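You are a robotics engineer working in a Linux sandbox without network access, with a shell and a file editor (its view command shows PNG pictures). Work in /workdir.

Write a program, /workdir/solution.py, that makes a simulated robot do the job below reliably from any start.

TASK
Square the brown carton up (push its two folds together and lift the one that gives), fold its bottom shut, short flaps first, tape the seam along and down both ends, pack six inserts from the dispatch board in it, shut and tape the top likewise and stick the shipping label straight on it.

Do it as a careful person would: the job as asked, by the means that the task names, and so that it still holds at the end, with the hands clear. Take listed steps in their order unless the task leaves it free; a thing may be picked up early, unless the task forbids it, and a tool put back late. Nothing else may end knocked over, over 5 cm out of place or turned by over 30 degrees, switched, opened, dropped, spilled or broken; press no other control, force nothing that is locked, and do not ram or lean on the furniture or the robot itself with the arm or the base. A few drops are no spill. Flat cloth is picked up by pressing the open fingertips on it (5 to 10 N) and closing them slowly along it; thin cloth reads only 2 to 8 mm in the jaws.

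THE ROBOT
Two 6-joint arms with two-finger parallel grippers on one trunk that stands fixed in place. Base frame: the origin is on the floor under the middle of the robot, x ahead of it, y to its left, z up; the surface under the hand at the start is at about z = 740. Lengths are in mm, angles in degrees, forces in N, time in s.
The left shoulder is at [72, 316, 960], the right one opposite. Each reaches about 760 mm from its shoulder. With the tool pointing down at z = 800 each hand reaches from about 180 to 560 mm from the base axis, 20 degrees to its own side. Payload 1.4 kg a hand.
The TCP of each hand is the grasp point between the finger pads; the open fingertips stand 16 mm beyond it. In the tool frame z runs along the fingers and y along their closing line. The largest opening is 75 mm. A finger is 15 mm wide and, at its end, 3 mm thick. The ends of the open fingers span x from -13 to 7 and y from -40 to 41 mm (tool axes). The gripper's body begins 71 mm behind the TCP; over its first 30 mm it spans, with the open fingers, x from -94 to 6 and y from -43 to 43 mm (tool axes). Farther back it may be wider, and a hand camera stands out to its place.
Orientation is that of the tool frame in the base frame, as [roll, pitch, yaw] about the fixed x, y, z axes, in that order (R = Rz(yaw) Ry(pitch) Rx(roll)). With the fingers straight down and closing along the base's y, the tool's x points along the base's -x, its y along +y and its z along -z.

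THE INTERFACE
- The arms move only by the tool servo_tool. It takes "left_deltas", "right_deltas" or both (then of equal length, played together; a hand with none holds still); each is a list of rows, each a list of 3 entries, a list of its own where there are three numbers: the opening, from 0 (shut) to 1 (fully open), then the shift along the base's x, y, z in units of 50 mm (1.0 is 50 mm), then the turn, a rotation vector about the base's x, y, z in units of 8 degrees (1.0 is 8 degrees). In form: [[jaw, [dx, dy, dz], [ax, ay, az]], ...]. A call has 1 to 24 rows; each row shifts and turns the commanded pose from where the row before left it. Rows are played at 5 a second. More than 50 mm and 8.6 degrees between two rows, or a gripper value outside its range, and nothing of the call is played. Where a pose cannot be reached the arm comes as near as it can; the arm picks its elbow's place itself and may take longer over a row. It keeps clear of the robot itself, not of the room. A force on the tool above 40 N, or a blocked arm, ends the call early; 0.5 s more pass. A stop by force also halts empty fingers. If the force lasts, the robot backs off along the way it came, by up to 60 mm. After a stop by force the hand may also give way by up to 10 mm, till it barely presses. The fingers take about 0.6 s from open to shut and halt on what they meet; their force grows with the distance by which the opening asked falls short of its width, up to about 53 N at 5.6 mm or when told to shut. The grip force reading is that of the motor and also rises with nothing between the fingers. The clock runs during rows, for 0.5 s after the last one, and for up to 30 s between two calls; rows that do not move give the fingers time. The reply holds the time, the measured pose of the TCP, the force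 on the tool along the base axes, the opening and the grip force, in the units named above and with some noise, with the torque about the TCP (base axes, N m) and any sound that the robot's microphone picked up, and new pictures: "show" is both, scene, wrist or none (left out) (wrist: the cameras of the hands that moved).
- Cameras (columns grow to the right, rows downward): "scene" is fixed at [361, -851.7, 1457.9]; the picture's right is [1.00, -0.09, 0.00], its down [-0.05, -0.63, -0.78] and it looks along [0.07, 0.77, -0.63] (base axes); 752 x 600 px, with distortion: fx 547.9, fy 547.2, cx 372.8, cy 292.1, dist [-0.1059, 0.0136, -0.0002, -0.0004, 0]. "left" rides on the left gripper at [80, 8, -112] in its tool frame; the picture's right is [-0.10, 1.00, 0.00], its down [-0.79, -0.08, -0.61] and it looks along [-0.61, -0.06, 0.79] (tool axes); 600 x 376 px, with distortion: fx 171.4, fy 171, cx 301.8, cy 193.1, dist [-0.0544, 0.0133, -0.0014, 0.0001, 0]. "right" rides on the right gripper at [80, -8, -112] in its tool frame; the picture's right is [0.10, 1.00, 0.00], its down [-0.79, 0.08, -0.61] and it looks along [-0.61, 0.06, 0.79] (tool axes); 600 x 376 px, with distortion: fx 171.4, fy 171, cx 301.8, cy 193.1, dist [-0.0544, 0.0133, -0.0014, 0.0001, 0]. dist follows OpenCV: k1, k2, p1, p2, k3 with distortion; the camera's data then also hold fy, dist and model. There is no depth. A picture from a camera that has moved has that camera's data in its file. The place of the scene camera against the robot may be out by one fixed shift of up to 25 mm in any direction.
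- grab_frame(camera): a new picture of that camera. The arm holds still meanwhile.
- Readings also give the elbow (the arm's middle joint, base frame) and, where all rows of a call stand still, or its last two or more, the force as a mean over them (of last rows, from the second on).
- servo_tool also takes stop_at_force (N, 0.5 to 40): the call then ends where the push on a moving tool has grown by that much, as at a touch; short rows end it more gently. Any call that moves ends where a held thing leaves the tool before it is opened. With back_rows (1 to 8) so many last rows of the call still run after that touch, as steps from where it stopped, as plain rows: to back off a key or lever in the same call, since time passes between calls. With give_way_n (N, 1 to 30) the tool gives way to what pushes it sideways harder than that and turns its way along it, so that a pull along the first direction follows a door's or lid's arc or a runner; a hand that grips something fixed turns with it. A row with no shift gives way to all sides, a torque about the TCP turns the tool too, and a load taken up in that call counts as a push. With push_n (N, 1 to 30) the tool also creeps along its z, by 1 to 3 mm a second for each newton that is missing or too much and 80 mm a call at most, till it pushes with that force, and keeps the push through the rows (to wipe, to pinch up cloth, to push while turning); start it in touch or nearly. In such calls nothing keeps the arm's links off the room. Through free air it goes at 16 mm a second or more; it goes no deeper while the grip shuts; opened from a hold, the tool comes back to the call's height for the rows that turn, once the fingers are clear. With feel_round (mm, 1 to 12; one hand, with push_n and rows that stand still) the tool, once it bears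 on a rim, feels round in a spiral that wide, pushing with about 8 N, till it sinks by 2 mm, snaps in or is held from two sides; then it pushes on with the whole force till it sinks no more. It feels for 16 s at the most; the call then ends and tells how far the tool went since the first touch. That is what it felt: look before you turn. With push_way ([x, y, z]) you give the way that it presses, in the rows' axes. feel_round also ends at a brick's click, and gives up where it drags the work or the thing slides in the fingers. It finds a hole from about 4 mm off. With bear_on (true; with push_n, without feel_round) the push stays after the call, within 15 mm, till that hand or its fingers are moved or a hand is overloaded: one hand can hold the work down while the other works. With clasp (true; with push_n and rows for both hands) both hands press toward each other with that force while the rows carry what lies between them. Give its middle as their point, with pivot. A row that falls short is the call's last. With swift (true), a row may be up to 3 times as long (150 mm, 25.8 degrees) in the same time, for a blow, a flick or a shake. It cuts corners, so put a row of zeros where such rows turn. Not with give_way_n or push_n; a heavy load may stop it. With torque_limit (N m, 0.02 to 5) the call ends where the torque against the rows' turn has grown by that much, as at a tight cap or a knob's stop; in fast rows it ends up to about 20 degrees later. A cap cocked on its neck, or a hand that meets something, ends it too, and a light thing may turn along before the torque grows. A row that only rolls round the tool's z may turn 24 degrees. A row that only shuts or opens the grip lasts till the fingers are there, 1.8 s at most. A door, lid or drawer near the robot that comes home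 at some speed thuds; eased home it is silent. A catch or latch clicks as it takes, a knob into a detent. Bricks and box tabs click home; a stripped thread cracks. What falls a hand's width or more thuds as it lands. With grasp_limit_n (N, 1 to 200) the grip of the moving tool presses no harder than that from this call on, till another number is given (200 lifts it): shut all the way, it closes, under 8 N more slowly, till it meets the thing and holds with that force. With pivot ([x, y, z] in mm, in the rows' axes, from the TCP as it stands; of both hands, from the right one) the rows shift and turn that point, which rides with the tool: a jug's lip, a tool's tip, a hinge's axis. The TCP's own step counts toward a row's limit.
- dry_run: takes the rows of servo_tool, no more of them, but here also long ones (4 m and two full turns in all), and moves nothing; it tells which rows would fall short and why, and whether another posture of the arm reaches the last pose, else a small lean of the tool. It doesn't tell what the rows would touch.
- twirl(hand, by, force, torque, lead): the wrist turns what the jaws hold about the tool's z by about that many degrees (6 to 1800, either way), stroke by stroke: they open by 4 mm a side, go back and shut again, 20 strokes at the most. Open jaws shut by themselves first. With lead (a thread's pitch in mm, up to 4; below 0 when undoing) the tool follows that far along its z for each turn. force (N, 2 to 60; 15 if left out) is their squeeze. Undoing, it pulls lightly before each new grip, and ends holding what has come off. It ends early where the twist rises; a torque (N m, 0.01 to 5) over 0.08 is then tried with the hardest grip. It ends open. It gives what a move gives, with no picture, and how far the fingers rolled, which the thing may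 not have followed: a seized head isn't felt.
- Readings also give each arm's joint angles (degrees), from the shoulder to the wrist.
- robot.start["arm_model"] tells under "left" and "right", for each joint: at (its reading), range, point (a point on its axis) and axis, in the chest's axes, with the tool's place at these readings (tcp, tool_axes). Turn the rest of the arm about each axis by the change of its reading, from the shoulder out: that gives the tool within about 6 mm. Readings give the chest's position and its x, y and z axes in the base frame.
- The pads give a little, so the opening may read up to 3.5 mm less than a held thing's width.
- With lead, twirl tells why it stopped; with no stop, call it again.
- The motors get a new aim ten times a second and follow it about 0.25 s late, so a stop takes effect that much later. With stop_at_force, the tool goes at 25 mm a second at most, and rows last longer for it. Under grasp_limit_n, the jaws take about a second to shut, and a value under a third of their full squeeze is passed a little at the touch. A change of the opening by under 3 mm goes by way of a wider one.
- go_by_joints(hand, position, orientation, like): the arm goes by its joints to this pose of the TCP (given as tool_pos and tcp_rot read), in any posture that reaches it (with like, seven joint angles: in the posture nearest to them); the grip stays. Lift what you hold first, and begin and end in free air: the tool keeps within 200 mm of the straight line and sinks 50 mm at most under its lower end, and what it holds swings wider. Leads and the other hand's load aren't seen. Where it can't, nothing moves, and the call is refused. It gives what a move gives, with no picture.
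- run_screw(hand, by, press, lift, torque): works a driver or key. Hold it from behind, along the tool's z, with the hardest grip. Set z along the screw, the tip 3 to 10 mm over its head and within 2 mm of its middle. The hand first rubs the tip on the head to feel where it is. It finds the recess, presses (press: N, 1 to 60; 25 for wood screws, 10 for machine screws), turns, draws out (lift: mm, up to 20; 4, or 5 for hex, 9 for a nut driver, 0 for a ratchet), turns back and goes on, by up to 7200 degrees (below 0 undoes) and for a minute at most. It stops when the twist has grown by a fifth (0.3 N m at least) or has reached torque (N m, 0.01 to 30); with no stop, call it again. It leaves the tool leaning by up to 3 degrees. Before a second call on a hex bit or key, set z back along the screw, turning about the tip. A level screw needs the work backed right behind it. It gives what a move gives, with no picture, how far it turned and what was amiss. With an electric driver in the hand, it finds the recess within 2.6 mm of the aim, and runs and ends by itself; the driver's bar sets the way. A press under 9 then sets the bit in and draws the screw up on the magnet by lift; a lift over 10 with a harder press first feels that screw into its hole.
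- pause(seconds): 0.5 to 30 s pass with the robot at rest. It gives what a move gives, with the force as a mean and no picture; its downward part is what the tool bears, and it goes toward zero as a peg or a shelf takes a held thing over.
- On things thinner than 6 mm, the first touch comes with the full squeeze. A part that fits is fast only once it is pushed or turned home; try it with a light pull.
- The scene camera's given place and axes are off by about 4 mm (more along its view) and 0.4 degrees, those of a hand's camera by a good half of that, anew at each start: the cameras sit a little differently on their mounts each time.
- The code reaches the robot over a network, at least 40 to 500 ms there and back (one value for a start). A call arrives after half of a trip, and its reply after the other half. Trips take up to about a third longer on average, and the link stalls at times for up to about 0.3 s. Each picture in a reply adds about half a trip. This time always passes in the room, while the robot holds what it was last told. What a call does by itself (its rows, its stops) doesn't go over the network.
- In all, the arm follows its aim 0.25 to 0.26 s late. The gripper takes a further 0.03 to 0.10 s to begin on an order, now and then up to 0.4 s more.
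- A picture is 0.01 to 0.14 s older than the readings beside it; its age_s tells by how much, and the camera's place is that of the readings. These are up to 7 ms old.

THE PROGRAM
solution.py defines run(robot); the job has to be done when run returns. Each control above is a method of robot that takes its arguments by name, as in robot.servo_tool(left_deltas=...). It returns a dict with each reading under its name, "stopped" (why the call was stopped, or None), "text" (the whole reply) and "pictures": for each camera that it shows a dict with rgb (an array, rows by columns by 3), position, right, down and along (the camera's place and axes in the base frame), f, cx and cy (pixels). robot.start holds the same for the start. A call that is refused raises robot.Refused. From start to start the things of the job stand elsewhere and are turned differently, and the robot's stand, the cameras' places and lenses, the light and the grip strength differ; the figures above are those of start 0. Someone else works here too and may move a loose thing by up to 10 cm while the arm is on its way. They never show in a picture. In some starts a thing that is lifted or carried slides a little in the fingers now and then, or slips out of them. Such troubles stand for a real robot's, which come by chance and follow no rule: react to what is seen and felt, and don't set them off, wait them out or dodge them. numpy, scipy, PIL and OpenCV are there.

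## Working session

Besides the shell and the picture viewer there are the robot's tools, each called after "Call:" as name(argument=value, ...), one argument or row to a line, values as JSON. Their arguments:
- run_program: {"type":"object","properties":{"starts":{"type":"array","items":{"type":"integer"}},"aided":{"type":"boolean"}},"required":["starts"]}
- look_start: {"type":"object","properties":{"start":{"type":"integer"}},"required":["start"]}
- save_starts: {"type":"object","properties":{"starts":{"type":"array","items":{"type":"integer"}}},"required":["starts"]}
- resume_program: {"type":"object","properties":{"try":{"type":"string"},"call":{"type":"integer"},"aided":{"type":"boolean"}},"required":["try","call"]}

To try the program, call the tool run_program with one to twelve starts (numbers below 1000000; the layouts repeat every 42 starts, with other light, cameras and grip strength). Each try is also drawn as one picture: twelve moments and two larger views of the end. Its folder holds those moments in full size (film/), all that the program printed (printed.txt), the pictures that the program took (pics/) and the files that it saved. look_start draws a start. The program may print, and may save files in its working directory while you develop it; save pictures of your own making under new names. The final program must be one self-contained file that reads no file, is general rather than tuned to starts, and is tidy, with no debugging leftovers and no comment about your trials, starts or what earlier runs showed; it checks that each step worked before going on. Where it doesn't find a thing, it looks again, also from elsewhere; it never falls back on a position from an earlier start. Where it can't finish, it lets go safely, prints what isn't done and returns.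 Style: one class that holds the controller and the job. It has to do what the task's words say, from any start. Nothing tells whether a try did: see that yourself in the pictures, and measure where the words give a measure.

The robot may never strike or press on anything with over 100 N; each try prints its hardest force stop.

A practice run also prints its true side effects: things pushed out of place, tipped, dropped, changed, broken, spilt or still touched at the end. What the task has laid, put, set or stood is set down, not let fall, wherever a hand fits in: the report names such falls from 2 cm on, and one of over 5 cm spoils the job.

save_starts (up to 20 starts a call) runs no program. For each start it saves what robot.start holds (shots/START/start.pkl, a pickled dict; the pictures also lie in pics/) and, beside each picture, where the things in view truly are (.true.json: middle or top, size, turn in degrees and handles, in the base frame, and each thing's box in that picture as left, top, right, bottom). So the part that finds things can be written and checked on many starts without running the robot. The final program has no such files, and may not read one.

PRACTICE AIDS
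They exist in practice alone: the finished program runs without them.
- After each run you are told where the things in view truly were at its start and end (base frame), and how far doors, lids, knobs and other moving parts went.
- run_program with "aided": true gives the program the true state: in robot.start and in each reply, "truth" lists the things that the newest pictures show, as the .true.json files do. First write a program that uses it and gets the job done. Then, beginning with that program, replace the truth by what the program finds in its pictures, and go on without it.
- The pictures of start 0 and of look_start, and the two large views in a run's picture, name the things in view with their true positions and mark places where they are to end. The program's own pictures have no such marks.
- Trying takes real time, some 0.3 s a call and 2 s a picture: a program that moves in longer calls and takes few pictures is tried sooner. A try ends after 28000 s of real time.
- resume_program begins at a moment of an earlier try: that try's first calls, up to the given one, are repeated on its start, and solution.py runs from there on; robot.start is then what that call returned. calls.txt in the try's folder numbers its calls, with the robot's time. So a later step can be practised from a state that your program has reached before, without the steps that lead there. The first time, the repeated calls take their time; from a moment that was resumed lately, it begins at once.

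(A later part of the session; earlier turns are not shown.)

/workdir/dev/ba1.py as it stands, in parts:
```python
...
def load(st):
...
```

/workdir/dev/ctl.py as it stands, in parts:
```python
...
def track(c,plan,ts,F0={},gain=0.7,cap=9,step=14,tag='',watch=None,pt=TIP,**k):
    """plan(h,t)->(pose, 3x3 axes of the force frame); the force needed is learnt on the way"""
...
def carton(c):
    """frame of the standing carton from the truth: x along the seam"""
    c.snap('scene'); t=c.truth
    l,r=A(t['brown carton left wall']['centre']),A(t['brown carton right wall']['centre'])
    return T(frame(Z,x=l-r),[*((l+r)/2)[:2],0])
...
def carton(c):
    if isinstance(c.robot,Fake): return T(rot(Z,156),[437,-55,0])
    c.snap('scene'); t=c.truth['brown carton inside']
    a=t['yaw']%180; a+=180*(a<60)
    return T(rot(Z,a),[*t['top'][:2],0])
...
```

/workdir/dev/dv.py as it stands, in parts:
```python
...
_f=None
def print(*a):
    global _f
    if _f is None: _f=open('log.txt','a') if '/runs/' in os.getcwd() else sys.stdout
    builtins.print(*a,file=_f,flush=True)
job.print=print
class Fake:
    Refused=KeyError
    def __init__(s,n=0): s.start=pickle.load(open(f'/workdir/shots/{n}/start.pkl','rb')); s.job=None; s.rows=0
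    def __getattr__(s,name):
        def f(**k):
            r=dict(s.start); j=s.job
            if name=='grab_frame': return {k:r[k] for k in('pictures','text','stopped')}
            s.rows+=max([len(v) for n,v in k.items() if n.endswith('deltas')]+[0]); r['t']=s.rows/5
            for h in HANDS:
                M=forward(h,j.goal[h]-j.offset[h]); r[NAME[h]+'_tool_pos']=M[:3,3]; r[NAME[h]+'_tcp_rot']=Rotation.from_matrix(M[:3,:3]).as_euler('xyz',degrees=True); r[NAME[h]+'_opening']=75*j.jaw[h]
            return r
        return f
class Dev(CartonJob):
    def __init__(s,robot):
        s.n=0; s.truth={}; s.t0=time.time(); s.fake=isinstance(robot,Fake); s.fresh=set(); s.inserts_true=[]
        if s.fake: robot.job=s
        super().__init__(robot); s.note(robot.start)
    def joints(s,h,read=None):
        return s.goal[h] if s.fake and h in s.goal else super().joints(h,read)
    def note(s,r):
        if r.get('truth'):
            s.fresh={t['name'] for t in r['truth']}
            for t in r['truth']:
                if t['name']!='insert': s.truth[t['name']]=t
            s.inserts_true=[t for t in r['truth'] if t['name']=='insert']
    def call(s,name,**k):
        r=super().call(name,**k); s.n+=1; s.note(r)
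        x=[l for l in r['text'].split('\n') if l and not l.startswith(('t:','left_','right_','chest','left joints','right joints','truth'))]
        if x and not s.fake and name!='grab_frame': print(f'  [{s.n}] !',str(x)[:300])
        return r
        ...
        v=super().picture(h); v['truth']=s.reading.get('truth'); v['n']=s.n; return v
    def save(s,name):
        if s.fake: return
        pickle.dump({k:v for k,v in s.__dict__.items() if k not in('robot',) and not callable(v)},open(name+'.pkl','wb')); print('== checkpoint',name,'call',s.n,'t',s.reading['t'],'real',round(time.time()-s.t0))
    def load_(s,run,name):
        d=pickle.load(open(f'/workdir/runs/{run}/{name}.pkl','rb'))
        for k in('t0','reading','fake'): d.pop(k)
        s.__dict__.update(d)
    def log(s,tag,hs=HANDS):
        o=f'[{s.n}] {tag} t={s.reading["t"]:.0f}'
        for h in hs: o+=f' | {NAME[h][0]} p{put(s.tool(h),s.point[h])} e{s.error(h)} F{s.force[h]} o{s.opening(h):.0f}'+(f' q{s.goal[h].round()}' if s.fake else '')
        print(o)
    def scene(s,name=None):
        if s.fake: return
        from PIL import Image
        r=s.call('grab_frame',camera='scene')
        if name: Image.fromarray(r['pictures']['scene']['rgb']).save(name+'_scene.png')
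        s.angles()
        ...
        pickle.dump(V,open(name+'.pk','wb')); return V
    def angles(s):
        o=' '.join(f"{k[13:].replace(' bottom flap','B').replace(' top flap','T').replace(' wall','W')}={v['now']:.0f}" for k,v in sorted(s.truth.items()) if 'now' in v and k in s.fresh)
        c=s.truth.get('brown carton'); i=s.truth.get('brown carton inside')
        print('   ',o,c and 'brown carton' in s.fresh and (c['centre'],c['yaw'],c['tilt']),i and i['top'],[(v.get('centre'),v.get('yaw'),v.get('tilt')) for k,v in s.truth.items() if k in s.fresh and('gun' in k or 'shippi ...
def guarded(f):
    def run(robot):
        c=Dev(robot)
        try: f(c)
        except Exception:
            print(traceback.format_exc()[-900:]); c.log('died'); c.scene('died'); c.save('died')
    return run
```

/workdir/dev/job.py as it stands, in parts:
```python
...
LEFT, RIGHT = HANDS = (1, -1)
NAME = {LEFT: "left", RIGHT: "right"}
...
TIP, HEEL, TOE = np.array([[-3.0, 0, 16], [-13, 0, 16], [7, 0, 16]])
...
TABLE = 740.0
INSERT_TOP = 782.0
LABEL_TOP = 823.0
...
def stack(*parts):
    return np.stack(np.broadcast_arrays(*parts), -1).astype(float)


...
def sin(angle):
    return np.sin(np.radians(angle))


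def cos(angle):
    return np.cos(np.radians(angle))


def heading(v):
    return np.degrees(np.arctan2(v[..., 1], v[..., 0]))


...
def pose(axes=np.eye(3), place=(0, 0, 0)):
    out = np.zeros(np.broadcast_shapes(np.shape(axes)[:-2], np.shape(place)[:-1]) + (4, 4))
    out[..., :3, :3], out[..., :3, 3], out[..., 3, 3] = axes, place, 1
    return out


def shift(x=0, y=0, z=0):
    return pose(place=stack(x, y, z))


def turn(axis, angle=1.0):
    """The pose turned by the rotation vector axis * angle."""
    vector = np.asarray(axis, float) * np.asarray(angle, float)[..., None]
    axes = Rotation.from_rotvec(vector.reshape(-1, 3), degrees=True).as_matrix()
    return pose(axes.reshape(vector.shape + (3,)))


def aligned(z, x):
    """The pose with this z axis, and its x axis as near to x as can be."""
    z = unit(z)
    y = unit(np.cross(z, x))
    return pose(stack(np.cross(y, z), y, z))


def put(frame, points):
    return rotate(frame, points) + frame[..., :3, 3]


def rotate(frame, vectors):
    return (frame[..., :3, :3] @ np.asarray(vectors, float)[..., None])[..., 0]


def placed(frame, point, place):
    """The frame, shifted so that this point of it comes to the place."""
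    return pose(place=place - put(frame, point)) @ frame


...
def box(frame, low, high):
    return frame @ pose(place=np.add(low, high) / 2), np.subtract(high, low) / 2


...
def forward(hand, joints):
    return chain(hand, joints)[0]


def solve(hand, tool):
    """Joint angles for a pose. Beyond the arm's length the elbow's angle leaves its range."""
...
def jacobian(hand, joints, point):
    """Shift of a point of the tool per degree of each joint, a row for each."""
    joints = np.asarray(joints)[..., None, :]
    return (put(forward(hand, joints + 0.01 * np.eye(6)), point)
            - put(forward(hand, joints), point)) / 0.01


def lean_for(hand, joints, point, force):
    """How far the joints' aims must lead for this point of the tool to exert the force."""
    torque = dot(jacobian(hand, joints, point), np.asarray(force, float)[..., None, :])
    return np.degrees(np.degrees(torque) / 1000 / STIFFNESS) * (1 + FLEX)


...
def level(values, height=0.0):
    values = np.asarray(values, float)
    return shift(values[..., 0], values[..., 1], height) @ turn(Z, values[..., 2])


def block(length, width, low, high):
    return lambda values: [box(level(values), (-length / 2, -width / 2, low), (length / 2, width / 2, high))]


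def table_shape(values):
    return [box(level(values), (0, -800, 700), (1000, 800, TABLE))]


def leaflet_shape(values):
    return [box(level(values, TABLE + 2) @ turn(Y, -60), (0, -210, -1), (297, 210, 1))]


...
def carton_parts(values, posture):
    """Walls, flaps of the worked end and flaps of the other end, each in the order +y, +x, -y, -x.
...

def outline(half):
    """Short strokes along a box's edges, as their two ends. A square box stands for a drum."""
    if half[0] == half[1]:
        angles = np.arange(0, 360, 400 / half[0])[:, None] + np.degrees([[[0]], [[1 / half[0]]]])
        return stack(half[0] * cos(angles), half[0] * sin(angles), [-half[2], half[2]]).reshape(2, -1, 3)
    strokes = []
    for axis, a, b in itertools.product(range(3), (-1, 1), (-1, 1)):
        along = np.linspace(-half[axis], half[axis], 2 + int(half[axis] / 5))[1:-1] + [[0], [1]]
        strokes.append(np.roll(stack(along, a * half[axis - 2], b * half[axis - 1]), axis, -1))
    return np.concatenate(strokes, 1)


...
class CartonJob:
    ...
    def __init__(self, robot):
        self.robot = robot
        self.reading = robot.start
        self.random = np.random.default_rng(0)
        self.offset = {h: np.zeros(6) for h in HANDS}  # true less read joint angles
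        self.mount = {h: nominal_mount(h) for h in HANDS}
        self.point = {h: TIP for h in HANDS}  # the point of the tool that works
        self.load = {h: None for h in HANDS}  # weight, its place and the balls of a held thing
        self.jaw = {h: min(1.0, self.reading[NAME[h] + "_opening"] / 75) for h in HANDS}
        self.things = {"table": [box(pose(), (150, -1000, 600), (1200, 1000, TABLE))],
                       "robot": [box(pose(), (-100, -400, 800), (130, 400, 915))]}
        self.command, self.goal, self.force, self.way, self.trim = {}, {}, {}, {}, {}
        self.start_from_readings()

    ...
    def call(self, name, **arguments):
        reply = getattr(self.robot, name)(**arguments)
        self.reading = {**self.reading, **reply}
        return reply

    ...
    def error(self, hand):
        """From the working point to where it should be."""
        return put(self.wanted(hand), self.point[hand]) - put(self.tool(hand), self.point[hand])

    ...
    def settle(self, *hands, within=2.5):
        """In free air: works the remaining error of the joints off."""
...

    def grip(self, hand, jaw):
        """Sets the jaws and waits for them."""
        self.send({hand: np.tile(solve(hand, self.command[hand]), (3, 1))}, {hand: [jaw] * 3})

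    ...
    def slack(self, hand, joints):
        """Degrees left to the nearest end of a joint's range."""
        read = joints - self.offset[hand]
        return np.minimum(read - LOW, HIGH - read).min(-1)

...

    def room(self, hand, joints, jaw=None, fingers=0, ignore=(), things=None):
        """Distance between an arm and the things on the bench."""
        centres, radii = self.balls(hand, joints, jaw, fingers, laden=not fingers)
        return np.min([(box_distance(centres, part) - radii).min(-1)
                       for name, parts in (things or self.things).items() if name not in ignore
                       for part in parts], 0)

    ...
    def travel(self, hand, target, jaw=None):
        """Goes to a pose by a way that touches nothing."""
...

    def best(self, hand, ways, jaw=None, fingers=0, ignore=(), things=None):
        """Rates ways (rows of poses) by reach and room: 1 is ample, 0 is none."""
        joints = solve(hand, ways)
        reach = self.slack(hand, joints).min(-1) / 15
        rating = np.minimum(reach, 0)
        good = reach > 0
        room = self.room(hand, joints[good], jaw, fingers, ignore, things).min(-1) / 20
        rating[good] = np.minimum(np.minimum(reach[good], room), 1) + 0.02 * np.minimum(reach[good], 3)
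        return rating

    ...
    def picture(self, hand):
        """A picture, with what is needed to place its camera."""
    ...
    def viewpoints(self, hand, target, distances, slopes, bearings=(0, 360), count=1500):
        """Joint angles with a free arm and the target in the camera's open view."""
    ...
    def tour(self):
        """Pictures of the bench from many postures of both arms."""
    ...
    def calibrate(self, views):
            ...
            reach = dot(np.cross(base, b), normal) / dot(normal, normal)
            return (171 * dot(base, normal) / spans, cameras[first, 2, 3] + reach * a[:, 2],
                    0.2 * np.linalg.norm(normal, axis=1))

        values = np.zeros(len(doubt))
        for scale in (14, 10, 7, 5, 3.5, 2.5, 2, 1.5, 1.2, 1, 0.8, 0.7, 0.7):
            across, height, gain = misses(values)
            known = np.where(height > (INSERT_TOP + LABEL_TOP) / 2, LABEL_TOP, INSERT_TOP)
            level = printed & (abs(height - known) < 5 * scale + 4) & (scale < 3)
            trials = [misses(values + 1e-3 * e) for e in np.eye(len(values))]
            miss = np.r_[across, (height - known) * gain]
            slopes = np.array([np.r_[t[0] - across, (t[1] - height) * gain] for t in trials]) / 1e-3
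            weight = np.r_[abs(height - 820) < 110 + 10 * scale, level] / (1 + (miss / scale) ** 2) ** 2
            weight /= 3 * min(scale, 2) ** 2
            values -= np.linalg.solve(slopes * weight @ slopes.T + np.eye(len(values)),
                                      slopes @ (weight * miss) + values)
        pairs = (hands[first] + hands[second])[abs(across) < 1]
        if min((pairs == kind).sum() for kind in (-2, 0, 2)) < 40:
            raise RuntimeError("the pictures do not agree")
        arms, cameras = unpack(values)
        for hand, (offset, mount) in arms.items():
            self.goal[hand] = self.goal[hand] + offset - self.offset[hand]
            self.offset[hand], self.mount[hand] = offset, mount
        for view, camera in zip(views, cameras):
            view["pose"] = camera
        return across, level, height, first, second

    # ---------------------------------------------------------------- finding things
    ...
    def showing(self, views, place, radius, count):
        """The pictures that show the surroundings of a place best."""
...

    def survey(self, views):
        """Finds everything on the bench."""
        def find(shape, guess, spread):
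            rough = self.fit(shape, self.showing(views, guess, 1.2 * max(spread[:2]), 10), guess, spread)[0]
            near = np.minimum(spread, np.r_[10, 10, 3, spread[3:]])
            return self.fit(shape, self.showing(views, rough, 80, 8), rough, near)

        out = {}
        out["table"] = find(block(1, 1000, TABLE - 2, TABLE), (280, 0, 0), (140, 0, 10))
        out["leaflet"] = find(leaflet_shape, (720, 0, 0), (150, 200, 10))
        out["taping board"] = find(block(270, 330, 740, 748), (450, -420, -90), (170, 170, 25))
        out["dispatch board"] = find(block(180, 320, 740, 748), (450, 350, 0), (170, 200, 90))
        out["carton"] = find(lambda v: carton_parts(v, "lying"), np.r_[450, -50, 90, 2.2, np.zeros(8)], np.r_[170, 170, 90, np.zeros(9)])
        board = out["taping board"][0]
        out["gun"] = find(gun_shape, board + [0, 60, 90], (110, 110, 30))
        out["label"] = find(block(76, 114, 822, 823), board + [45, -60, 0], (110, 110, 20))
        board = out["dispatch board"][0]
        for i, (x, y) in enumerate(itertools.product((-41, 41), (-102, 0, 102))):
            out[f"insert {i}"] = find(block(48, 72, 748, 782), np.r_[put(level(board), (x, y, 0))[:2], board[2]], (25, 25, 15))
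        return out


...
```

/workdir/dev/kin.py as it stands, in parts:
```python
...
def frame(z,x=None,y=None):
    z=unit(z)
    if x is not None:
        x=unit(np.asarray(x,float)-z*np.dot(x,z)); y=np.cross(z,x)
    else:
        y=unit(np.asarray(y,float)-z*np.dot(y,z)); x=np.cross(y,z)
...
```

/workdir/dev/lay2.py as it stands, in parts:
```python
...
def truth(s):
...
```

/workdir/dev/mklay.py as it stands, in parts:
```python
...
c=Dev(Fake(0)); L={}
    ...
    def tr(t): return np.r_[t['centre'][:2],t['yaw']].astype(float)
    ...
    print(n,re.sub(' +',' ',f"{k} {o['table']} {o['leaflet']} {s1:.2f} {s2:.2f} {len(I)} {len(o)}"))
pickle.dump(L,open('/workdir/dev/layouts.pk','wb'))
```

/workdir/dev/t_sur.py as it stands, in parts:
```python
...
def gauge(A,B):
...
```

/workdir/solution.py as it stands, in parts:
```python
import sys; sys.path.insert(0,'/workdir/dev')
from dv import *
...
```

```bash
cd /workdir && python3 - <<'E'
p='dev/mklay.py'; s=open(p).read()
a=s.index("    o={k:tr"); b=s.index("    tb,s1=")
s=s[:a]+'''    o={'label':tr(T['shipping label']),'inserts':[tr(t) for t in I.values()]}
    y=o['label'][2]; B=placed(turn(Z,y+90),(45,-70,0),(*o['label'][:2],0))
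    o['taping board']=np.r_[B[:2,3],y]; o['gun']=np.r_[put(B,(4,69,0))[:2],y+92]
    P=np.array(o['inserts']); u=np.linalg.svd(P[:,:2]-P[:,:2].mean(0))[2][0]; o['dispatch board']=np.r_[P[:,:2].mean(0),heading(u)+90]
    t=T['brown carton inside']; y=t['yaw']+180; o['carton']=np.r_[put(level([*t['top'][:2],y]),(-85,-45,0))[:2],y]; k=o['carton']
    b,s=c.fit(block(270,330,740,748),[v],o['taping board'],(35,35,0)); d=b-o['taping board']
'''+s[b:]
open(p,'w').write(s)
E
cd dev; timeout 570 python3 mklay.py
```

```text
0 [426. -56.5 88. ] [147.1 0. 0.2] [658.1 -44.7 6.8] 0.61 0.37 6 8
1 [508. -58.5 88. ] [278.5 0. 0.5] [754.1 -67.6 -0.2] 0.62 0.62 6 8
2 [ 337.5 -158.8 89. ] [181.5 0. 0.3] [671.3 -84.9 3.8] 0.65 0.62 6 8
3 [407. -13.5 88. ] [183.2 0. -0. ] [680.9 54. 3.4] 0.57 0.61 6 8
4 [516.5 -12.2 87. ] [328.7 0. 0.4] [756.1 84.6 -1.7] 0.51 0.66 6 8
5 [494.2 38.2 95. ] [230.8 0. 0.4] [715.2 77.3 -4.2] 0.66 0.64 6 8
6 [482.1 -92.9 58. ] [280.6 0. 0.2] [ 764.7 -118.5 3. ] 0.74 0.62 6 8
7 [401.8 -34.7 94. ] [236.3 0. -0. ] [730.2 3.7 8. ] 0.52 0.37 6 8
8 [472.9 -22.1 65. ] [279.4 0. 0. ] [692.6 -19.5 0.9] 0.60 0.67 6 8
9 [419.2 -23.8 95. ] [241.8 0. 0.7] [656.7 -76.8 -4.9] 0.42 0.45 6 8
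10 [517.2 70.2 67. ] [206. 0. 0.] [663.8 -28. -4.7] 0.72 0.31 6 8
11 [496.3 -53.9 83. ] [287.2 0. -0.4] [766.7 -92.9 6.1] 0.55 0.65 6 8
12 [ 385. -100. 90.] [140.5 0. 0.8] [ 616.7 -119.3 -0. ] 0.47 0.59 6 8
13 [516.5 54.8 87. ] [313.9 0. -1.2] [705.1 113.2 -6.9] 0.29 0.76 6 8
14 [431.5 -17.2 87. ] [235.7 0. -0.4] [706.9 32.9 -3.2] 0.67 0.68 6 8
15 [371.6 48.2 96. ] [235. 0. 0.1] [679. 115. 7.4] 0.46 0.61 6 8
16 [418.5 -56.2 91. ] [185.5 0. -0.2] [681.2 -37.1 7.6] 0.74 0.59 6 8
17 [ 487. -107.5 88. ] [350.2 0. -1.3] [ 763.7 -142.2 4. ] 0.43 0.67 6 8
18 [ 443. -161.9 86. ] [232.6 0. 0.1] [ 724.2 -159. 8. ] 0.72 0.58 6 8
19 [ 519.7 -131.3 114. ] [143.3 0. 0.1] [600.5 16.1 -2.8] 0.45 0.37 6 8
20 [365.5 -32.2 87. ] [183.7 0. -0.1] [671.6 -74. 8. ] 0.50 0.46 6 8
21 [431.2 -82.1 64. ] [228.3 0. -0.2] [688.8 -95.5 3.4] 0.53 0.65 6 8
22 [432.6 65.2 96. ] [235.3 0. -0.1] [691.6 71.3 -7.4] 0.51 0.26 6 8
23 [ 464.8 -109.7 94. ] [150.6 0. 0.2] [ 680.6 -137.9 -3.6] 0.58 0.28 6 8
24 [ 402.4 -150.5 93. ] [236.1 0. -0.3] [ 696.2 -141.3 -0.9] 0.73 0.77 6 8
25 [443.2 -84.6 104. ] [287.3 0. -0.1] [774.3 1.4 3. ] 0.44 0.70 6 8
26 [471.6 -49.8 96. ] [283.3 0. 0.1] [723.6 26.6 -7.4] 0.69 0.71 6 8
27 [458.3 -93.9 83. ] [228.3 0. -0.1] [704.5 -91.5 -4.4] 0.61 0.53 6 8
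28 [452.4 -72.9 101. ] [184.1 0. 0.1] [ 631.8 -104.6 7.5] 0.61 0.71 6 8
29 [397.3 3.1 83. ] [155.5 0. 0.7] [606.8 146.9 -7.8] 0.29 0.25 6 8
30 [477. -7. 79.] [281.3 0. 0.1] [737.3 -47. -4.3] 0.57 0.68 6 8
31 [416.4 -58.5 93. ] [184.5 0. 0.1] [673.5 -10.6 -5. ] 0.64 0.64 6 8
32 [457.3 -73.9 83. ] [284.2 0. -0.2] [746.5 -48.6 -2.5] 0.67 0.73 6 8
33 [464.4 0.7 172. ] [232.5 0. 0.2] [ 700.4 -111.9 -8. ] 0.60 0.35 6 8
34 [485. -0. 90.] [280.6 0. 0.5] [745.7 25.4 8. ] 0.62 0.34 6 8
35 [512.5 -16.2 91. ] [370.3 0. -2. ] [772.4 -69.7 -5.3] 0.34 0.36 6 8
36 [393.6 -48.8 96. ] [232.6 0. 0.2] [638.1 -33.5 4.6] 0.52 0.61 6 8
37 [ 385. -100. 90.] [205.6 0. -0.2] [ 663. -108.9 -1. ] 0.62 0.53 6 8
38 [ 406.2 -151.6 104. ] [261.4 0. -0.2] [ 631.4 -140.1 8. ] 0.46 0.36 6 8
39 [429.5 -39.8 89. ] [285. 0. -0.] [797.9 13.9 0.2] 0.51 0.41 6 8
40 [ 381.5 -174.8 89. ] [159.8 0. 0.2] [ 659.5 -108.7 -6. ] 0.58 0.48 6 8
41 [510.2 -58.8 95. ] [369.2 0. 3.1] [766.9 -34.1 5.9] 0.40 0.71 6 8
```

```bash
cd /workdir && python3 - <<'E'
import pickle,sys,numpy as np
sys.path.insert(0,'dev')
from job import *
L=pickle.load(open('dev/layouts.pk','rb'))
for n,o in L.items():
    xs=[]
    for k,(a,b) in (('carton',(410,272)),('dispatch board',(180,320)),('taping board',(270,330))):
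        xs.append(put(level(o[k]),np.array([(i*a/2,j*b/2,0) for i in(-1,1) for j in (-1,1)]))[:,0].min())
    e=max([v for v in (185,235,285,335) if v<min(xs)+3] or [min(xs)-5]); e=min(e,[185,235,285,335][int(np.argmin(abs(np.array([185,235,285,335])+455-o['leaflet'][0])))]+50)
    o['table']=np.array([e,0,0.]); print(n,round(min(xs)),round(e),round(o['leaflet'][0]-e),end='; ')
    o['leaflet'][0]=np.clip(o['leaflet'][0],e+415,e+500)
pickle.dump(L,open('dev/layouts.pk','wb'))

p='dev/src/15_shapes.py'; s=open(p).read()
a=s.index('def table_shape'); b=s.index('def leaflet_shape'); s=s[:a]+s[b:]
s=s.replace('''def outline(half):''','''SHAPES = {"table edge": block(1, 1000, TABLE - 2, TABLE), "leaflet": leaflet_shape,
          "taping board": block(270, 330, TABLE, BOARD_TOP), "gun": gun_shape,
          "label": block(76, 114, LABEL_TOP - 1, LABEL_TOP),
          "dispatch board": block(180, 320, TABLE, BOARD_TOP),
          **dict.fromkeys(INSERTS, block(48, 72, BOARD_TOP, INSERT_TOP))}


def sideways(hand, lean, pitch):
    """A hand that points ahead and down by pitch, leans out to its side and has its camera outermost."""
    return turn(Y, pitch) @ aligned(stack(cos(lean), -hand * sin(lean), 0), hand * Y)


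def outline(half):''')
open(p,'w').write(s)
p='dev/src/00_head.py'; s=open(p).read()
s=s.replace("INSERT_TOP = 782.0","BOARD_TOP = 748.0\nINSERT_TOP = 782.0")+'INSERTS = [f"insert {number}" for number in range(1, 7)]\n'
open(p,'w').write(s)
p='dev/src/20_arm.py'; s=open(p).read()
s=s.replace('''        self.command, self.goal,''','''        self.known = {}  # the values of each thing's shape
        self.posture = "lying"
        self.command, self.goal,''')
a=s.index('    def best(')
s=s[:a]+'''    def rating(self, hand, ways, jaw=None, fingers=0, ignore=()):
        """Rates ways (rows of poses) by reach and room: 1 is ample, 0 is none."""
        joints = solve(hand, ways)
        reach = self.slack(hand, joints).min(-1) / 15
        rating = np.minimum(reach, 1) + 0.02 * np.minimum(reach, 3)
        good = reach > -0.2
        room = self.room(hand, joints[good], jaw, fingers, ignore).min(-1) / 20
        rating[good] += np.minimum(room - np.minimum(reach[good], 1), 0)
        return rating

    @staticmethod
    def choose(what, rating, *choices):
        """The best-rated combination of the choices, the first of each being liked a little more."""
        options = np.array(list(itertools.product(*choices)), float)
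        ratings = np.concatenate([rating(*part.T[..., None])
                                  for part in np.array_split(options, 1 + len(options) // 200)])
        best = np.argmax(ratings - 0.15 * (abs(options - options[0]) / (np.ptp(options, axis=0) + 1e-9)).sum(1))
        print("   choose", what, options[best], round(ratings[best], 2))  # DEBUG
        if ratings[best] < -0.15:
            raise RuntimeError(f"there is no reach or room to {what}")
        return options[best]
'''
s=s.replace('''    def grip(self''','''    def track(self, ways, axes, force, most):
        """Follows rows of poses and learns the force that this takes, which turns with the axes."""
        learnt = {h: np.array(force, float) for h in ways}
        for i in range(len(next(iter(ways.values())))):
            self.move({h: ways[h][i] for h in ways},
                      {h: rotate(axes[h][i], learnt[h]) for h in ways}, step=14, rest=False)
            for hand in ways:
                arm = hand, self.goal[hand], self.point[hand]
                give = lean_for(*arm, np.eye(3)) @ jacobian(*arm) + np.eye(3)
                learnt[hand] += 0.7 * np.linalg.solve(give, self.error(hand)) @ axes[hand][i, :3, :3]
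                learnt[hand] *= min(1, most / np.linalg.norm(learnt[hand]))

    def grip(self''')
s=s.replace("ignore=(), things=None):\n        \"\"\"Distance between an arm and the things","ignore=()):\n        \"\"\"Distance between an arm and the things").replace("(things or self.things).items()","self.things.items()")
open(p,'w').write(s)
p='dev/src/30_cam.py'; s=open(p).read()
s=s.replace('''        return across, level, height, first, second
''','').replace("level = printed","flat = printed").replace("10 * scale, level]","10 * scale, flat]")
open(p,'w').write(s)
p='dev/src/40_fit.py'; s=open(p).read()
a=s.index('    def survey(')
s=s[:a]+'''    def shape(self, name):
        return SHAPES.get(name, lambda values: carton_parts(values, self.posture))

    def note(self, name, values):
        """Takes these values as the thing's state."""
        self.known[name] = np.array(values, float)
        self.things[name] = self.shape(name)(self.known[name])
        if name == "label":
            self.things["feeder"] = [box(level(values), (-64, -40, TABLE), (64, 90, LABEL_TOP))]

    def survey(self, views):
        """Finds everything on the bench."""
        def find(name, guess, spread):
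            guess, spread = np.array(guess, float), np.array(spread, float)
            rough = self.fit(self.shape(name), self.showing(views, guess, 1.2 * spread[:2].max(), 10), guess, spread)[0]
            spread[:3] = np.minimum(spread[:3], (10, 10, 3))
            values, found = self.fit(self.shape(name), self.showing(views, rough, 80, 8), rough, spread)
            print("   found", name, values[:4], round(found, 2))  # DEBUG
            if found < 0.3:
                raise RuntimeError(f"the {name} is not to be seen")
            self.note(name, values)
            return values

        find("table edge", (280, 0, 0), (140, 0, 10))
        find("leaflet", (720, 0, 0), (150, 200, 12))
        find("carton", np.r_[450, -50, 90, 2.2, np.zeros(8)], np.r_[170, 170, 90, np.zeros(9)])
        board = find("taping board", (450, -420, -90), (170, 170, 25))
        find("gun", board + [0, 60, 90], (110, 110, 30))
        find("label", board + [45, -60, 0], (110, 110, 20))
        board = find("dispatch board", (450, 350, 0), (170, 200, 90))
        for name, place in zip(INSERTS, itertools.product((-41, 41), (-102, 0, 102), (0,))):
            find(name, np.r_[put(level(board), place)[:2], board[2]], (30, 40, 25))
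        del self.things["unknown"]

    def face(self, hand, target, anew=False):
        """Brings a hand's camera to a view of the target from its own side: the nearest, or any."""
        for slopes in ((45, 70), (30, 90)):
            options = self.viewpoints(hand, target, (240, 330), slopes, 180 - hand * np.array([20, 120]))
            if len(options):
                away = np.linalg.norm(options - self.goal[hand], axis=1) * (not anew)
                self.travel(hand, forward(hand, options[away.argmin()]), jaw=0)
                return self.picture(hand)
        raise RuntimeError(f"the {NAME[hand]} hand finds no place to look from")

    def look(self, name, spread, hands=HANDS, views=()):
        """Finds a thing near where it is expected, else all round there and from other places."""
        guess, spread, views = self.known[name], np.array(spread, float), list(views)
        target = np.mean([frame[:3, 3] for frame, _ in self.things[name][:8]], 0)
        hiding = [part for other, parts in self.things.items() if other not in (name, "table") for part in parts]
        for attempt in range(3):
            if attempt or not views:
                views += [self.face(hand, target, attempt) for hand in hands]
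            values, found = self.fit(self.shape(name), views, guess, spread, hiding)
            print("   look", name, values, round(found, 2))  # DEBUG
            if found < SURE:
                wide = np.r_[120, 120, 35, np.minimum(spread[3:], 1)]
                rough = self.fit(self.shape(name), views, guess, wide, hiding)[0]
                values, found = max((values, found), self.fit(self.shape(name), views, rough, spread, hiding),
                                    key=lambda fit: fit[1])
                print("   look wide", name, values, round(found, 2))  # DEBUG
            if found > SURE * (1 - 0.2 * attempt):
                self.note(name, values)
                return values
        raise RuntimeError(f"the {name} is not to be seen")
'''
open(p,'w').write(s)
E
echo 'SURE = 0.42  # the share of its edges that shows a thing to be there' >> dev/src/00_head.py
cat > dev/src/50_square.py <<'E'

    # ---------------------------------------------------------------- squaring up

    def look_at_carton(self, skew=5, flaps=(3, 3, 3, 3), place=30):
        return self.look("carton", np.r_[place, place, place / 3, skew, flaps, np.zeros(4)])

    def expect(self, place=None, skew=None, flaps=None):
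        """Notes what a step should have made of the carton."""
        values = self.known["carton"].copy()
        for where, new in ((slice(0, 3), place), (3, skew), (slice(4, 8), flaps)):
            if new is not None:
                values[where] = new
        self.note("carton", values)

    def floor_frame(self):
        """The frame on the floor under the middle of the wall that the lying carton rests on."""
        return level(self.known["carton"]) @ shift(85 * cos(self.known["carton"][3]))

    @staticmethod
    def fingers_at(hand, floor, along, across, height, lean, pitch, jaw=0):
        """Fingers that lean out along the lying carton, the outer one's end at this place."""
        tool = floor @ turn(X, pitch) @ aligned(stack(-hand * sin(lean), 0, -cos(lean)), Y)
        return placed(tool, TIP + stack(0, 37.5 * hand * jaw, 0),
                      put(floor, stack(along, across, height + 10 * abs(sin(pitch)))))

    def lift_fold(self):
        """Pushes the folds together, lifts the right one and bends the carton past square."""
        floor, rest = self.floor_frame(), self.known["carton"][3]
        slide, pitches = 105, (0, -10, -20, -30, -40, 10)
        skews = np.r_[rest, rest, np.linspace(rest, 90, 9)]
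        out = np.r_[9, 9, 3 + 0 * skews[2:]]

        def stop(across, lean, pitch):
            return self.fingers_at(LEFT, floor, 120 + np.array([9, 9, 3, 3 - slide, 3 - slide]), across,
                                   TABLE + np.array([70, 0, 0, 2, 2]), lean + [0, 0, 0, 0, 1] * (55 - lean), pitch)

        def lift(across, lean, pitch):
            height = TABLE + 170 * sin(skews) - 6 * (skews < 8) + 70 * (np.arange(11) == 0)
            return self.fingers_at(RIGHT, floor, -120 - out - 170 * cos(skews), across, height, lean, pitch)

        clear = {"jaw": 0, "ignore": ("table", "carton")}
        left = stop(*self.choose("stop the fold", lambda *o: self.rating(LEFT, stop(*o), **clear),
                                 (0, 15, -15, 30, -30), (35, 25, 15), pitches))
        across, lean, pitch = self.choose("lift the fold", lambda *o: self.rating(RIGHT, lift(*o), **clear),
                                          (0, 15, -15, 30, -30), (8, 0, -8, 16), pitches)
        right, inward = lift(across, lean, pitch), floor[:3, 0]
        self.travel(LEFT, left[0], jaw=0)
        self.travel(RIGHT, right[0], jaw=0)
        self.settle(*HANDS)
        self.move({LEFT: left[1], RIGHT: right[1]}, dict.fromkeys(HANDS, -2.5 * Z), step=12)
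        self.move({LEFT: left[2], RIGHT: right[2]}, {h: -2.5 * Z - 4 * h * inward for h in HANDS}, step=4)
        push = np.interp(skews[3:], (10, 25, 45, 75), (6, 7, 5, 3))[:, None] * inward
        self.move({LEFT: np.tile(left[2], (8, 1, 1)), RIGHT: right[3:]},
                  {LEFT: -3 * Z - push, RIGHT: push}, step=8)
        moved = pose(place=-slide * inward)
        self.move({LEFT: left[3], RIGHT: moved @ right[-1]}, {LEFT: -Z - 3 * inward, RIGHT: inward}, step=10)
        self.expect(np.r_[(moved @ floor)[:2, 3], self.known["carton"][2]], 90)
        nest = self.nesting(RIGHT, np.array([90, 100, 112]))
        self.move({LEFT: left[4], RIGHT: nest[0]}, {LEFT: -Z, RIGHT: inward}, {RIGHT: 0.66}, step=12)
        self.move({RIGHT: nest[1:]}, {RIGHT: 2 * inward - 4 * Z}, step=8)
        self.move({LEFT: [pose(place=up * Z + away * inward) @ left[4] for away, up in ((40, 35), (130, 110))]})
        self.bend(RIGHT, 112, 138)

    def nesting(self, hand, skews):
        """Poses of the open fingers astride the upper edge on their side, for these angles of the walls."""
        floor = self.floor_frame()

        def way(skews, pitch, across):
            return self.fingers_at(hand, floor, 123 * hand - 170 * cos(skews), across,
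                                   TABLE - 14 + 170 * sin(skews), 35, pitch, 0.66)

        return way(skews, *self.choose(
            "bend the carton", lambda *o: self.rating(hand, way(90 - hand * np.array([-20, 0, 48]), *o), 0.66,
                                                     ignore=("carton",)),
            (0, -10, -20, -30, -40), (0, 15, 30)))

    def bend(self, hand, start, end):
        """Leans the carton over by its upper edge, pressing it onto the table, and lets it spring back."""
        way = self.nesting(hand, np.r_[np.linspace(start, end, 5), np.linspace(end, 90 + 20 * hand, 8)])
        push = -2 * hand * self.floor_frame()[:3, 0] - 5 * Z
        self.move({hand: way[:5]}, {hand: push}, step=8)
        self.call("pause", seconds=3)
        self.move({hand: pose(place=np.linspace(0, 1, 8)[:, None] ** 4 * 50 * Z) @ way[5:]},
                  {hand: np.linspace(0.7, 0, 8)[:, None] * push}, step=18)

    def square_up(self):
        for _ in range(6):
            skew = self.known["carton"][3]
            if 85 < skew < 97:
                return
            if skew < 60:
                self.lift_fold()
            else:
                hand = RIGHT if skew < 90 else LEFT
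                start = self.nesting(hand, skew)
                self.travel(hand, pose(place=50 * Z + 25 * hand * self.floor_frame()[:3, 0]) @ start, jaw=0.66)
                self.move({hand: start}, {hand: -4 * Z}, step=10)
                self.bend(hand, skew, 138 if hand == RIGHT else 70 - (skew - 90))
            self.expect(skew=90)
            self.look_at_carton(skew=88, place=50)
        raise RuntimeError("the carton does not stay square")
E
python3 - <<'E'
p='/workdir/dev/dv.py'; s=open(p).read()
s=s.replace("s.job=None; s.rows=0","s.job=None; s.rows=0; s.layout=pickle.load(open('/workdir/dev/layouts.pk','rb'))[n]")
s=s.replace("    def save(s,name):",'''    def tour(s):
        if not s.fake: return super().tour()
        for h in HANDS: s.goal[h]=np.array([-35.0,-15,115,45,90,0]); s.command[h]=forward(h,s.goal[h])
        s.call('pause')
    def calibrate(s,V):
        if not s.fake: super().calibrate(V); print('offsets',s.offset)
    def survey(s,V):
        if s.fake:
            o=s.robot.layout
            for k in('leaflet','taping board','gun','label','dispatch board'): s.note(k,o[k])
            s.note('table edge',o['table']); s.note('carton',np.r_[o['carton'],2.2,np.zeros(8)])
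            for k,v in zip(INSERTS,o['inserts']): s.note(k,v)
            return
        super().survey(V)
        T={}; I={}
        for v in V:
            for t in v['truth'] or []:
                T[t['name']]=t
        ks=[(a,b) for a,b in(('dispatch board','dispatch board'),('taping board','taping board'),('shipping label','label'),('blue tape gun','gun')) if a in T]
        if len(ks)>2:
            A=np.array([T[a]['centre'][:2] for a,b in ks]); B=np.array([s.known[b][:2] for a,b in ks]); a,b=A-A.mean(0),B-B.mean(0)
            s.gauge=placed(turn(Z,np.degrees(np.arctan2((a[:,0]*b[:,1]-a[:,1]*b[:,0]).sum(),(a*b).sum()))),np.r_[A.mean(0),0],np.r_[B.mean(0),0])
            print('gauge',s.gauge[:2,3],round(heading(s.gauge[:3,0]),2),'residual',(B-put(s.gauge,np.c_[A,0*A[:,0]])[:,:2]).ravel())
    def fit(s,shape,views,guess,spread,hiding=()):
        if s.fake: return np.array(guess,float),0.6
        s.last_fit=(views,guess,spread); return super().fit(shape,views,guess,spread,hiding)
    def look(s,name,spread,*a,**k):
        g=s.known[name].copy()
        try: return super().look(name,spread,*a,**k)
        finally:
            if not s.fake:
                if name=='carton': s.angles()
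                pickle.dump(dict(name=name,guess=g,spread=spread,posture=s.posture,views=[slim(v) for v in s.last_fit[0]],got=s.known[name],gauge=s.gauge,things=s.things),open(f'look{s.n:04}.pk','wb')); s.last_fit=None
    def move(s,poses,*a,**k):
        super().move(poses,*a,**k)
        if s.verbose: s.log(sys._getframe(1).f_code.co_name+':'+str(sys._getframe(1).f_lineno),list(poses))
        if s.watch and not s.fake: s.scene(f'w{s.n:04}')
    def save(s,name):''')
s=s.replace("s.inserts_true=[]\n        if s.fake","s.inserts_true=[]; s.gauge=np.eye(4); s.verbose=s.watch=False\n        if s.fake")
s=s.replace("s.note(robot.start)","s.heed(robot.start)").replace("def note(s,r)","def heed(s,r)").replace("s.n+=1; s.note(r)","s.n+=1; s.heed(r)")
s=s.replace("class Fake:","def slim(v): return {k:x for k,x in v.items() if k!='edges'}\nclass Fake:")
s=s.replace("        if s.fake: return\n        pickle.dump({k:v","        if s.fake: return\n        s.last_fit=None\n        if 'views' in s.__dict__: s.views=[slim(v) for v in s.views]\n        pickle.dump({k:v")
s=s.replace("        d=pickle.load(open(f'/workdir/runs/{run}","        d=pickle.load(open(f'/workdir/runs/{run}").replace("for k in('t0','reading','fake'): d.pop(k)","for k in('t0','reading','fake','verbose','watch'): d.pop(k,0)")
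a=s.index("    def angles(s):"); b=s.index("def guarded")
s=s[:a]+'''    def true_carton(s):
        t={k[13:]:v for k,v in s.truth.items() if k in s.fresh and k.startswith('brown carton')}
        for a,b in(('left wall','right wall'),('','back wall')):
            if a in t and b in t:
                l,r=put(s.gauge,np.array([t[a]['centre'],t[b]['centre']],float)); break
        else: return None
        ax=rotate(s.gauge,np.array(t[b]['axis']))
        return np.r_[(l+r)/2,heading(l-r)+(0 if a else -90) if abs(l-r)[2]<60 else heading(ax)-90]
    def angles(s):
        o=' '.join(f"{k[13:].replace(' bottom flap','B').replace(' top flap','T').replace(' wall','W').replace('front','f').replace('back','b').replace('left','l').replace('right','r')}={v['now']:.0f}" for k,v in sorted(s.truth.items()) if 'now' in v and k in s.fresh and abs(v['now'])>1.5)
        c=s.truth.get('brown carton')
        print('      true',s.true_carton(),o,'tilt',c and 'brown carton' in s.fresh and c['tilt'])
'''+s[b:]
s=s.replace("print(traceback.format_exc()[-900:])","print(traceback.format_exc()[-700:])")
open(p,'w').write(s)
E
cat > dev/all.py <<'E'
"""runs solution.py's steps on the fake robot in all layouts; prints the worst ratings"""
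import sys,io; sys.path.insert(0,'/workdir'); sys.path.insert(0,'/workdir/dev')
import dv; from dv import *
from multiprocessing import Pool
steps=sys.argv[1]; thr=float(sys.argv[2]); ns=list(map(int,sys.argv[3:])) or range(42)
def one(n):
    dv._f=io.StringIO(); c=Dev(Fake(n)); c.tour(); c.survey(None); err=''
    try: exec(steps,globals(),{'c':c})
    except Exception as e: err=' !! '+str(e)+' @'+'>'.join(f.name for f in traceback.extract_tb(e.__traceback__)[2:5])
    L=[re.sub(' +',' ',l[10:]) for l in dv._f.getvalue().split('\n') if l.startswith('   choose') and float(l.split()[-1])<thr]
    return f'{n}: '+'; '.join(dict.fromkeys(L))+err if L or err else ''
with Pool(2) as p:
    for r in p.imap(one,ns):
        if r: builtins.print(r,flush=True)
E
bash dev/build; export OMP_NUM_THREADS=1 OPENBLAS_NUM_THREADS=1; time python3 dev/all.py "c.square_up()" 0.5
```

```text
0 254 235 423; 1 312 285 469; 2 198 185 486; 3 235 235 446; 4 370 335 421; 5 255 235 480; 6 258 235 530; 7 252 235 495; 8 263 235 458; 9 233 235 422; 10 312 235 429; 11 304 285 482; 12 230 185 432; 13 310 285 420; 14 251 235 472; 15 203 185 494; 16 217 185 496; 17 324 285 479; 18 275 235 489; 19 312 235 366; 20 219 185 487; 21 219 185 504; 22 248 235 457; 23 315 285 396; 24 256 235 461; 25 262 235 539; 26 292 285 439; 27 259 235 469; 28 230 185 447; 29 237 235 372; 30 304 285 452; 31 210 185 489; 32 297 285 462; 33 243 235 465; 34 334 335 411; 35 354 335 437; 36 237 235 403; 37 230 185 478; 38 163 158 473; 39 290 285 513; 40 242 235 424; 41 357 335 432; 0:  !! can't multiply sequence by non-int of type 'numpy.float64' @square_up>lift_fold>stop
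1:  !! can't multiply sequence by non-int of type 'numpy.float64' @square_up>lift_fold>stop
2:  !! can't multiply sequence by non-int of type 'numpy.float64' @square_up>lift_fold>stop
3:  !! can't multiply sequence by non-int of type 'numpy.float64' @square_up>lift_fold>stop
4:  !! can't multiply sequence by non-int of type 'numpy.float64' @square_up>lift_fold>stop
5:  !! can't multiply sequence by non-int of type 'numpy.float64' @square_up>lift_fold>stop
6: stop the fold [ 30. 15. -30.] 0.31 !! can't multiply sequence by non-int of type 'numpy.float64' @square_up>lift_fold>stop
7:  !! can't multiply sequence by non-int of type 'numpy.float64' @square_up>lift_fold>stop
8:  !! can't multiply sequence by non-int of type 'numpy.float64' @square_up>lift_fold>stop
9:  !! can't multiply sequence by non-int of type 'numpy.float64' @square_up>lift_fold>stop
10: stop the fold [ 30. 15. -30.] 0.14 !! can't multiply sequence by non-int of type 'numpy.float64' @square_up>lift_fold>stop
11:  !! can't multiply sequence by non-int of type 'numpy.float64' @square_up>lift_fold>stop
12:  !! can't multiply sequence by non-int of type 'numpy.float64' @square_up>lift_fold>stop
13:  !! can't multiply sequence by non-int of type 'numpy.float64' @square_up>lift_fold>stop
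14:  !! can't multiply sequence by non-int of type 'numpy.float64' @square_up>lift_fold>stop
15:  !! can't multiply sequence by non-int of type 'numpy.float64' @square_up>lift_fold>stop
16:  !! can't multiply sequence by non-int of type 'numpy.float64' @square_up>lift_fold>stop
17:  !! can't multiply sequence by non-int of type 'numpy.float64' @square_up>lift_fold>stop
18:  !! can't multiply sequence by non-int of type 'numpy.float64' @square_up>lift_fold>stop
19:  !! can't multiply sequence by non-int of type 'numpy.float64' @square_up>lift_fold>stop
20:  !! can't multiply sequence by non-int of type 'numpy.float64' @square_up>lift_fold>stop
21:  !! can't multiply sequence by non-int of type 'numpy.float64' @square_up>lift_fold>stop
22:  !! can't multiply sequence by non-int of type 'numpy.float64' @square_up>lift_fold>stop
23:  !! can't multiply sequence by non-int of type 'numpy.float64' @square_up>lift_fold>stop
24:  !! can't multiply sequence by non-int of type 'numpy.float64' @square_up>lift_fold>stop
25:  !! can't multiply sequence by non-int of type 'numpy.float64' @square_up>lift_fold>stop
26:  !! can't multiply sequence by non-int of type 'numpy.float64' @square_up>lift_fold>stop
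27:  !! can't multiply sequence by non-int of type 'numpy.float64' @square_up>lift_fold>stop
28:  !! can't multiply sequence by non-int of type 'numpy.float64' @square_up>lift_fold>stop
29:  !! can't multiply sequence by non-int of type 'numpy.float64' @square_up>lift_fold>stop
30:  !! can't multiply sequence by non-int of type 'numpy.float64' @square_up>lift_fold>stop
31:  !! can't multiply sequence by non-int of type 'numpy.float64' @square_up>lift_fold>stop
32:  !! can't multiply sequence by non-int of type 'numpy.float64' @square_up>lift_fold>stop
33: stop the fold [-30. 15. 10.] -0.79 !! there is no reach or room to stop the fold @square_up>lift_fold>choose
34:  !! can't multiply sequence by non-int of type 'numpy.float64' @square_up>lift_fold>stop
35:  !! can't multiply sequence by non-int of type 'numpy.float64' @square_up>lift_fold>stop
36:  !! can't multiply sequence by non-int of type 'numpy.float64' @square_up>lift_fold>stop
37:  !! can't multiply sequence by non-int of type 'numpy.float64' @square_up>lift_fold>stop
38:  !! can't multiply sequence by non-int of type 'numpy.float64' @square_up>lift_fold>stop
39:  !! can't multiply sequence by non-int of type 'numpy.float64' @square_up>lift_fold>stop
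40:  !! can't multiply sequence by non-int of type 'numpy.float64' @square_up>lift_fold>stop
41:  !! can't multiply sequence by non-int of type 'numpy.float64' @square_up>lift_fold>stop
real	0m1.238s
user	0m1.655s
sys	0m0.211s
```

```bash
cd /workdir && sed -i 's/lean + \[0, 0, 0, 0, 1\] \* (55 - lean)/np.where(np.arange(5) < 4, lean, 55)/' dev/src/50_square.py && sed -i 's/^with Pool(2) as p:/seen={}\nwith Pool(2) as p:/; s/        if r: builtins.print(r,flush=True)/        k=r.split(":",1)[-1]; seen[k]=seen.get(k,0)+1\n        if r and seen[k]<3: builtins.print(r,flush=True)\nbuiltins.print({k[:40]:v for k,v in seen.items() if v>2})/' dev/all.py && sed -i '1a import os; os.environ["OMP_NUM_THREADS"]=os.environ["OPENBLAS_NUM_THREADS"]="1"' dev/all.py && bash dev/build && time python3 dev/all.py "c.square_up()" 0.5
```

```text
0:  !! high - low < 0 @square_up>look_at_carton>look
1: lift the fold [ 30. -8. -30.] -0.01 !! high - low < 0 @square_up>look_at_carton>look
2: lift the fold [0. 8. 0.] -0.12 !! high - low < 0 @square_up>look_at_carton>look
3: lift the fold [ 0. 8. -30.] -0.24 !! there is no reach or room to lift the fold @square_up>lift_fold>choose
4: lift the fold [ 30. 8. -30.] 0.0 !! high - low < 0 @square_up>look_at_carton>look
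5: lift the fold [ 30. -8. -30.] -0.14 !! high - low < 0 @square_up>look_at_carton>look
6: stop the fold [ 30. 15. -30.] 0.31 !! the left hand cannot reach its work @square_up>lift_fold>move
7:  !! high - low < 0 @square_up>look_at_carton>look
8:  !! the left hand cannot reach its work @square_up>lift_fold>move
10: stop the fold [ 30. 15. -30.] 0.14 !! the left hand cannot reach its work @square_up>lift_fold>move
13:  !! the left hand cannot reach its work @square_up>lift_fold>move
14: lift the fold [15. 8. 10.] -0.23 !! there is no reach or room to lift the fold @square_up>lift_fold>choose
16: lift the fold [-15. -8. 0.] -0.27 !! there is no reach or room to lift the fold @square_up>lift_fold>choose
17: lift the fold [ 0. 8. -30.] -0.22 !! there is no reach or room to lift the fold @square_up>lift_fold>choose
19:  !! the right hand cannot reach its work @square_up>lift_fold>bend
25: lift the fold [ 0. -8. -30.] 0.31 !! high - low < 0 @square_up>look_at_carton>look
31: lift the fold [ 0. 8. 10.] -0.21 !! there is no reach or room to lift the fold @square_up>lift_fold>choose
33: stop the fold [-30. 15. 10.] -0.79 !! there is no reach or room to stop the fold @square_up>lift_fold>choose
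34: lift the fold [ 30. 8. -30.] 0.37 !! high - low < 0 @square_up>look_at_carton>look
35: lift the fold [ 15. 8. -30.] -0.22 !! there is no reach or room to lift the fold @square_up>lift_fold>choose
40: lift the fold [ 0. 8. -20.] -0.25 !! there is no reach or room to lift the fold @square_up>lift_fold>choose
41: lift the fold [ 0. 8. -40.] -0.06 !! high - low < 0 @square_up>look_at_carton>look
{'  !! high - low < 0 @square_up>look_at_c': 20, '  !! the left hand cannot reach its work': 4}
real	0m5.850s
user	0m10.023s
sys	0m0.292s
```

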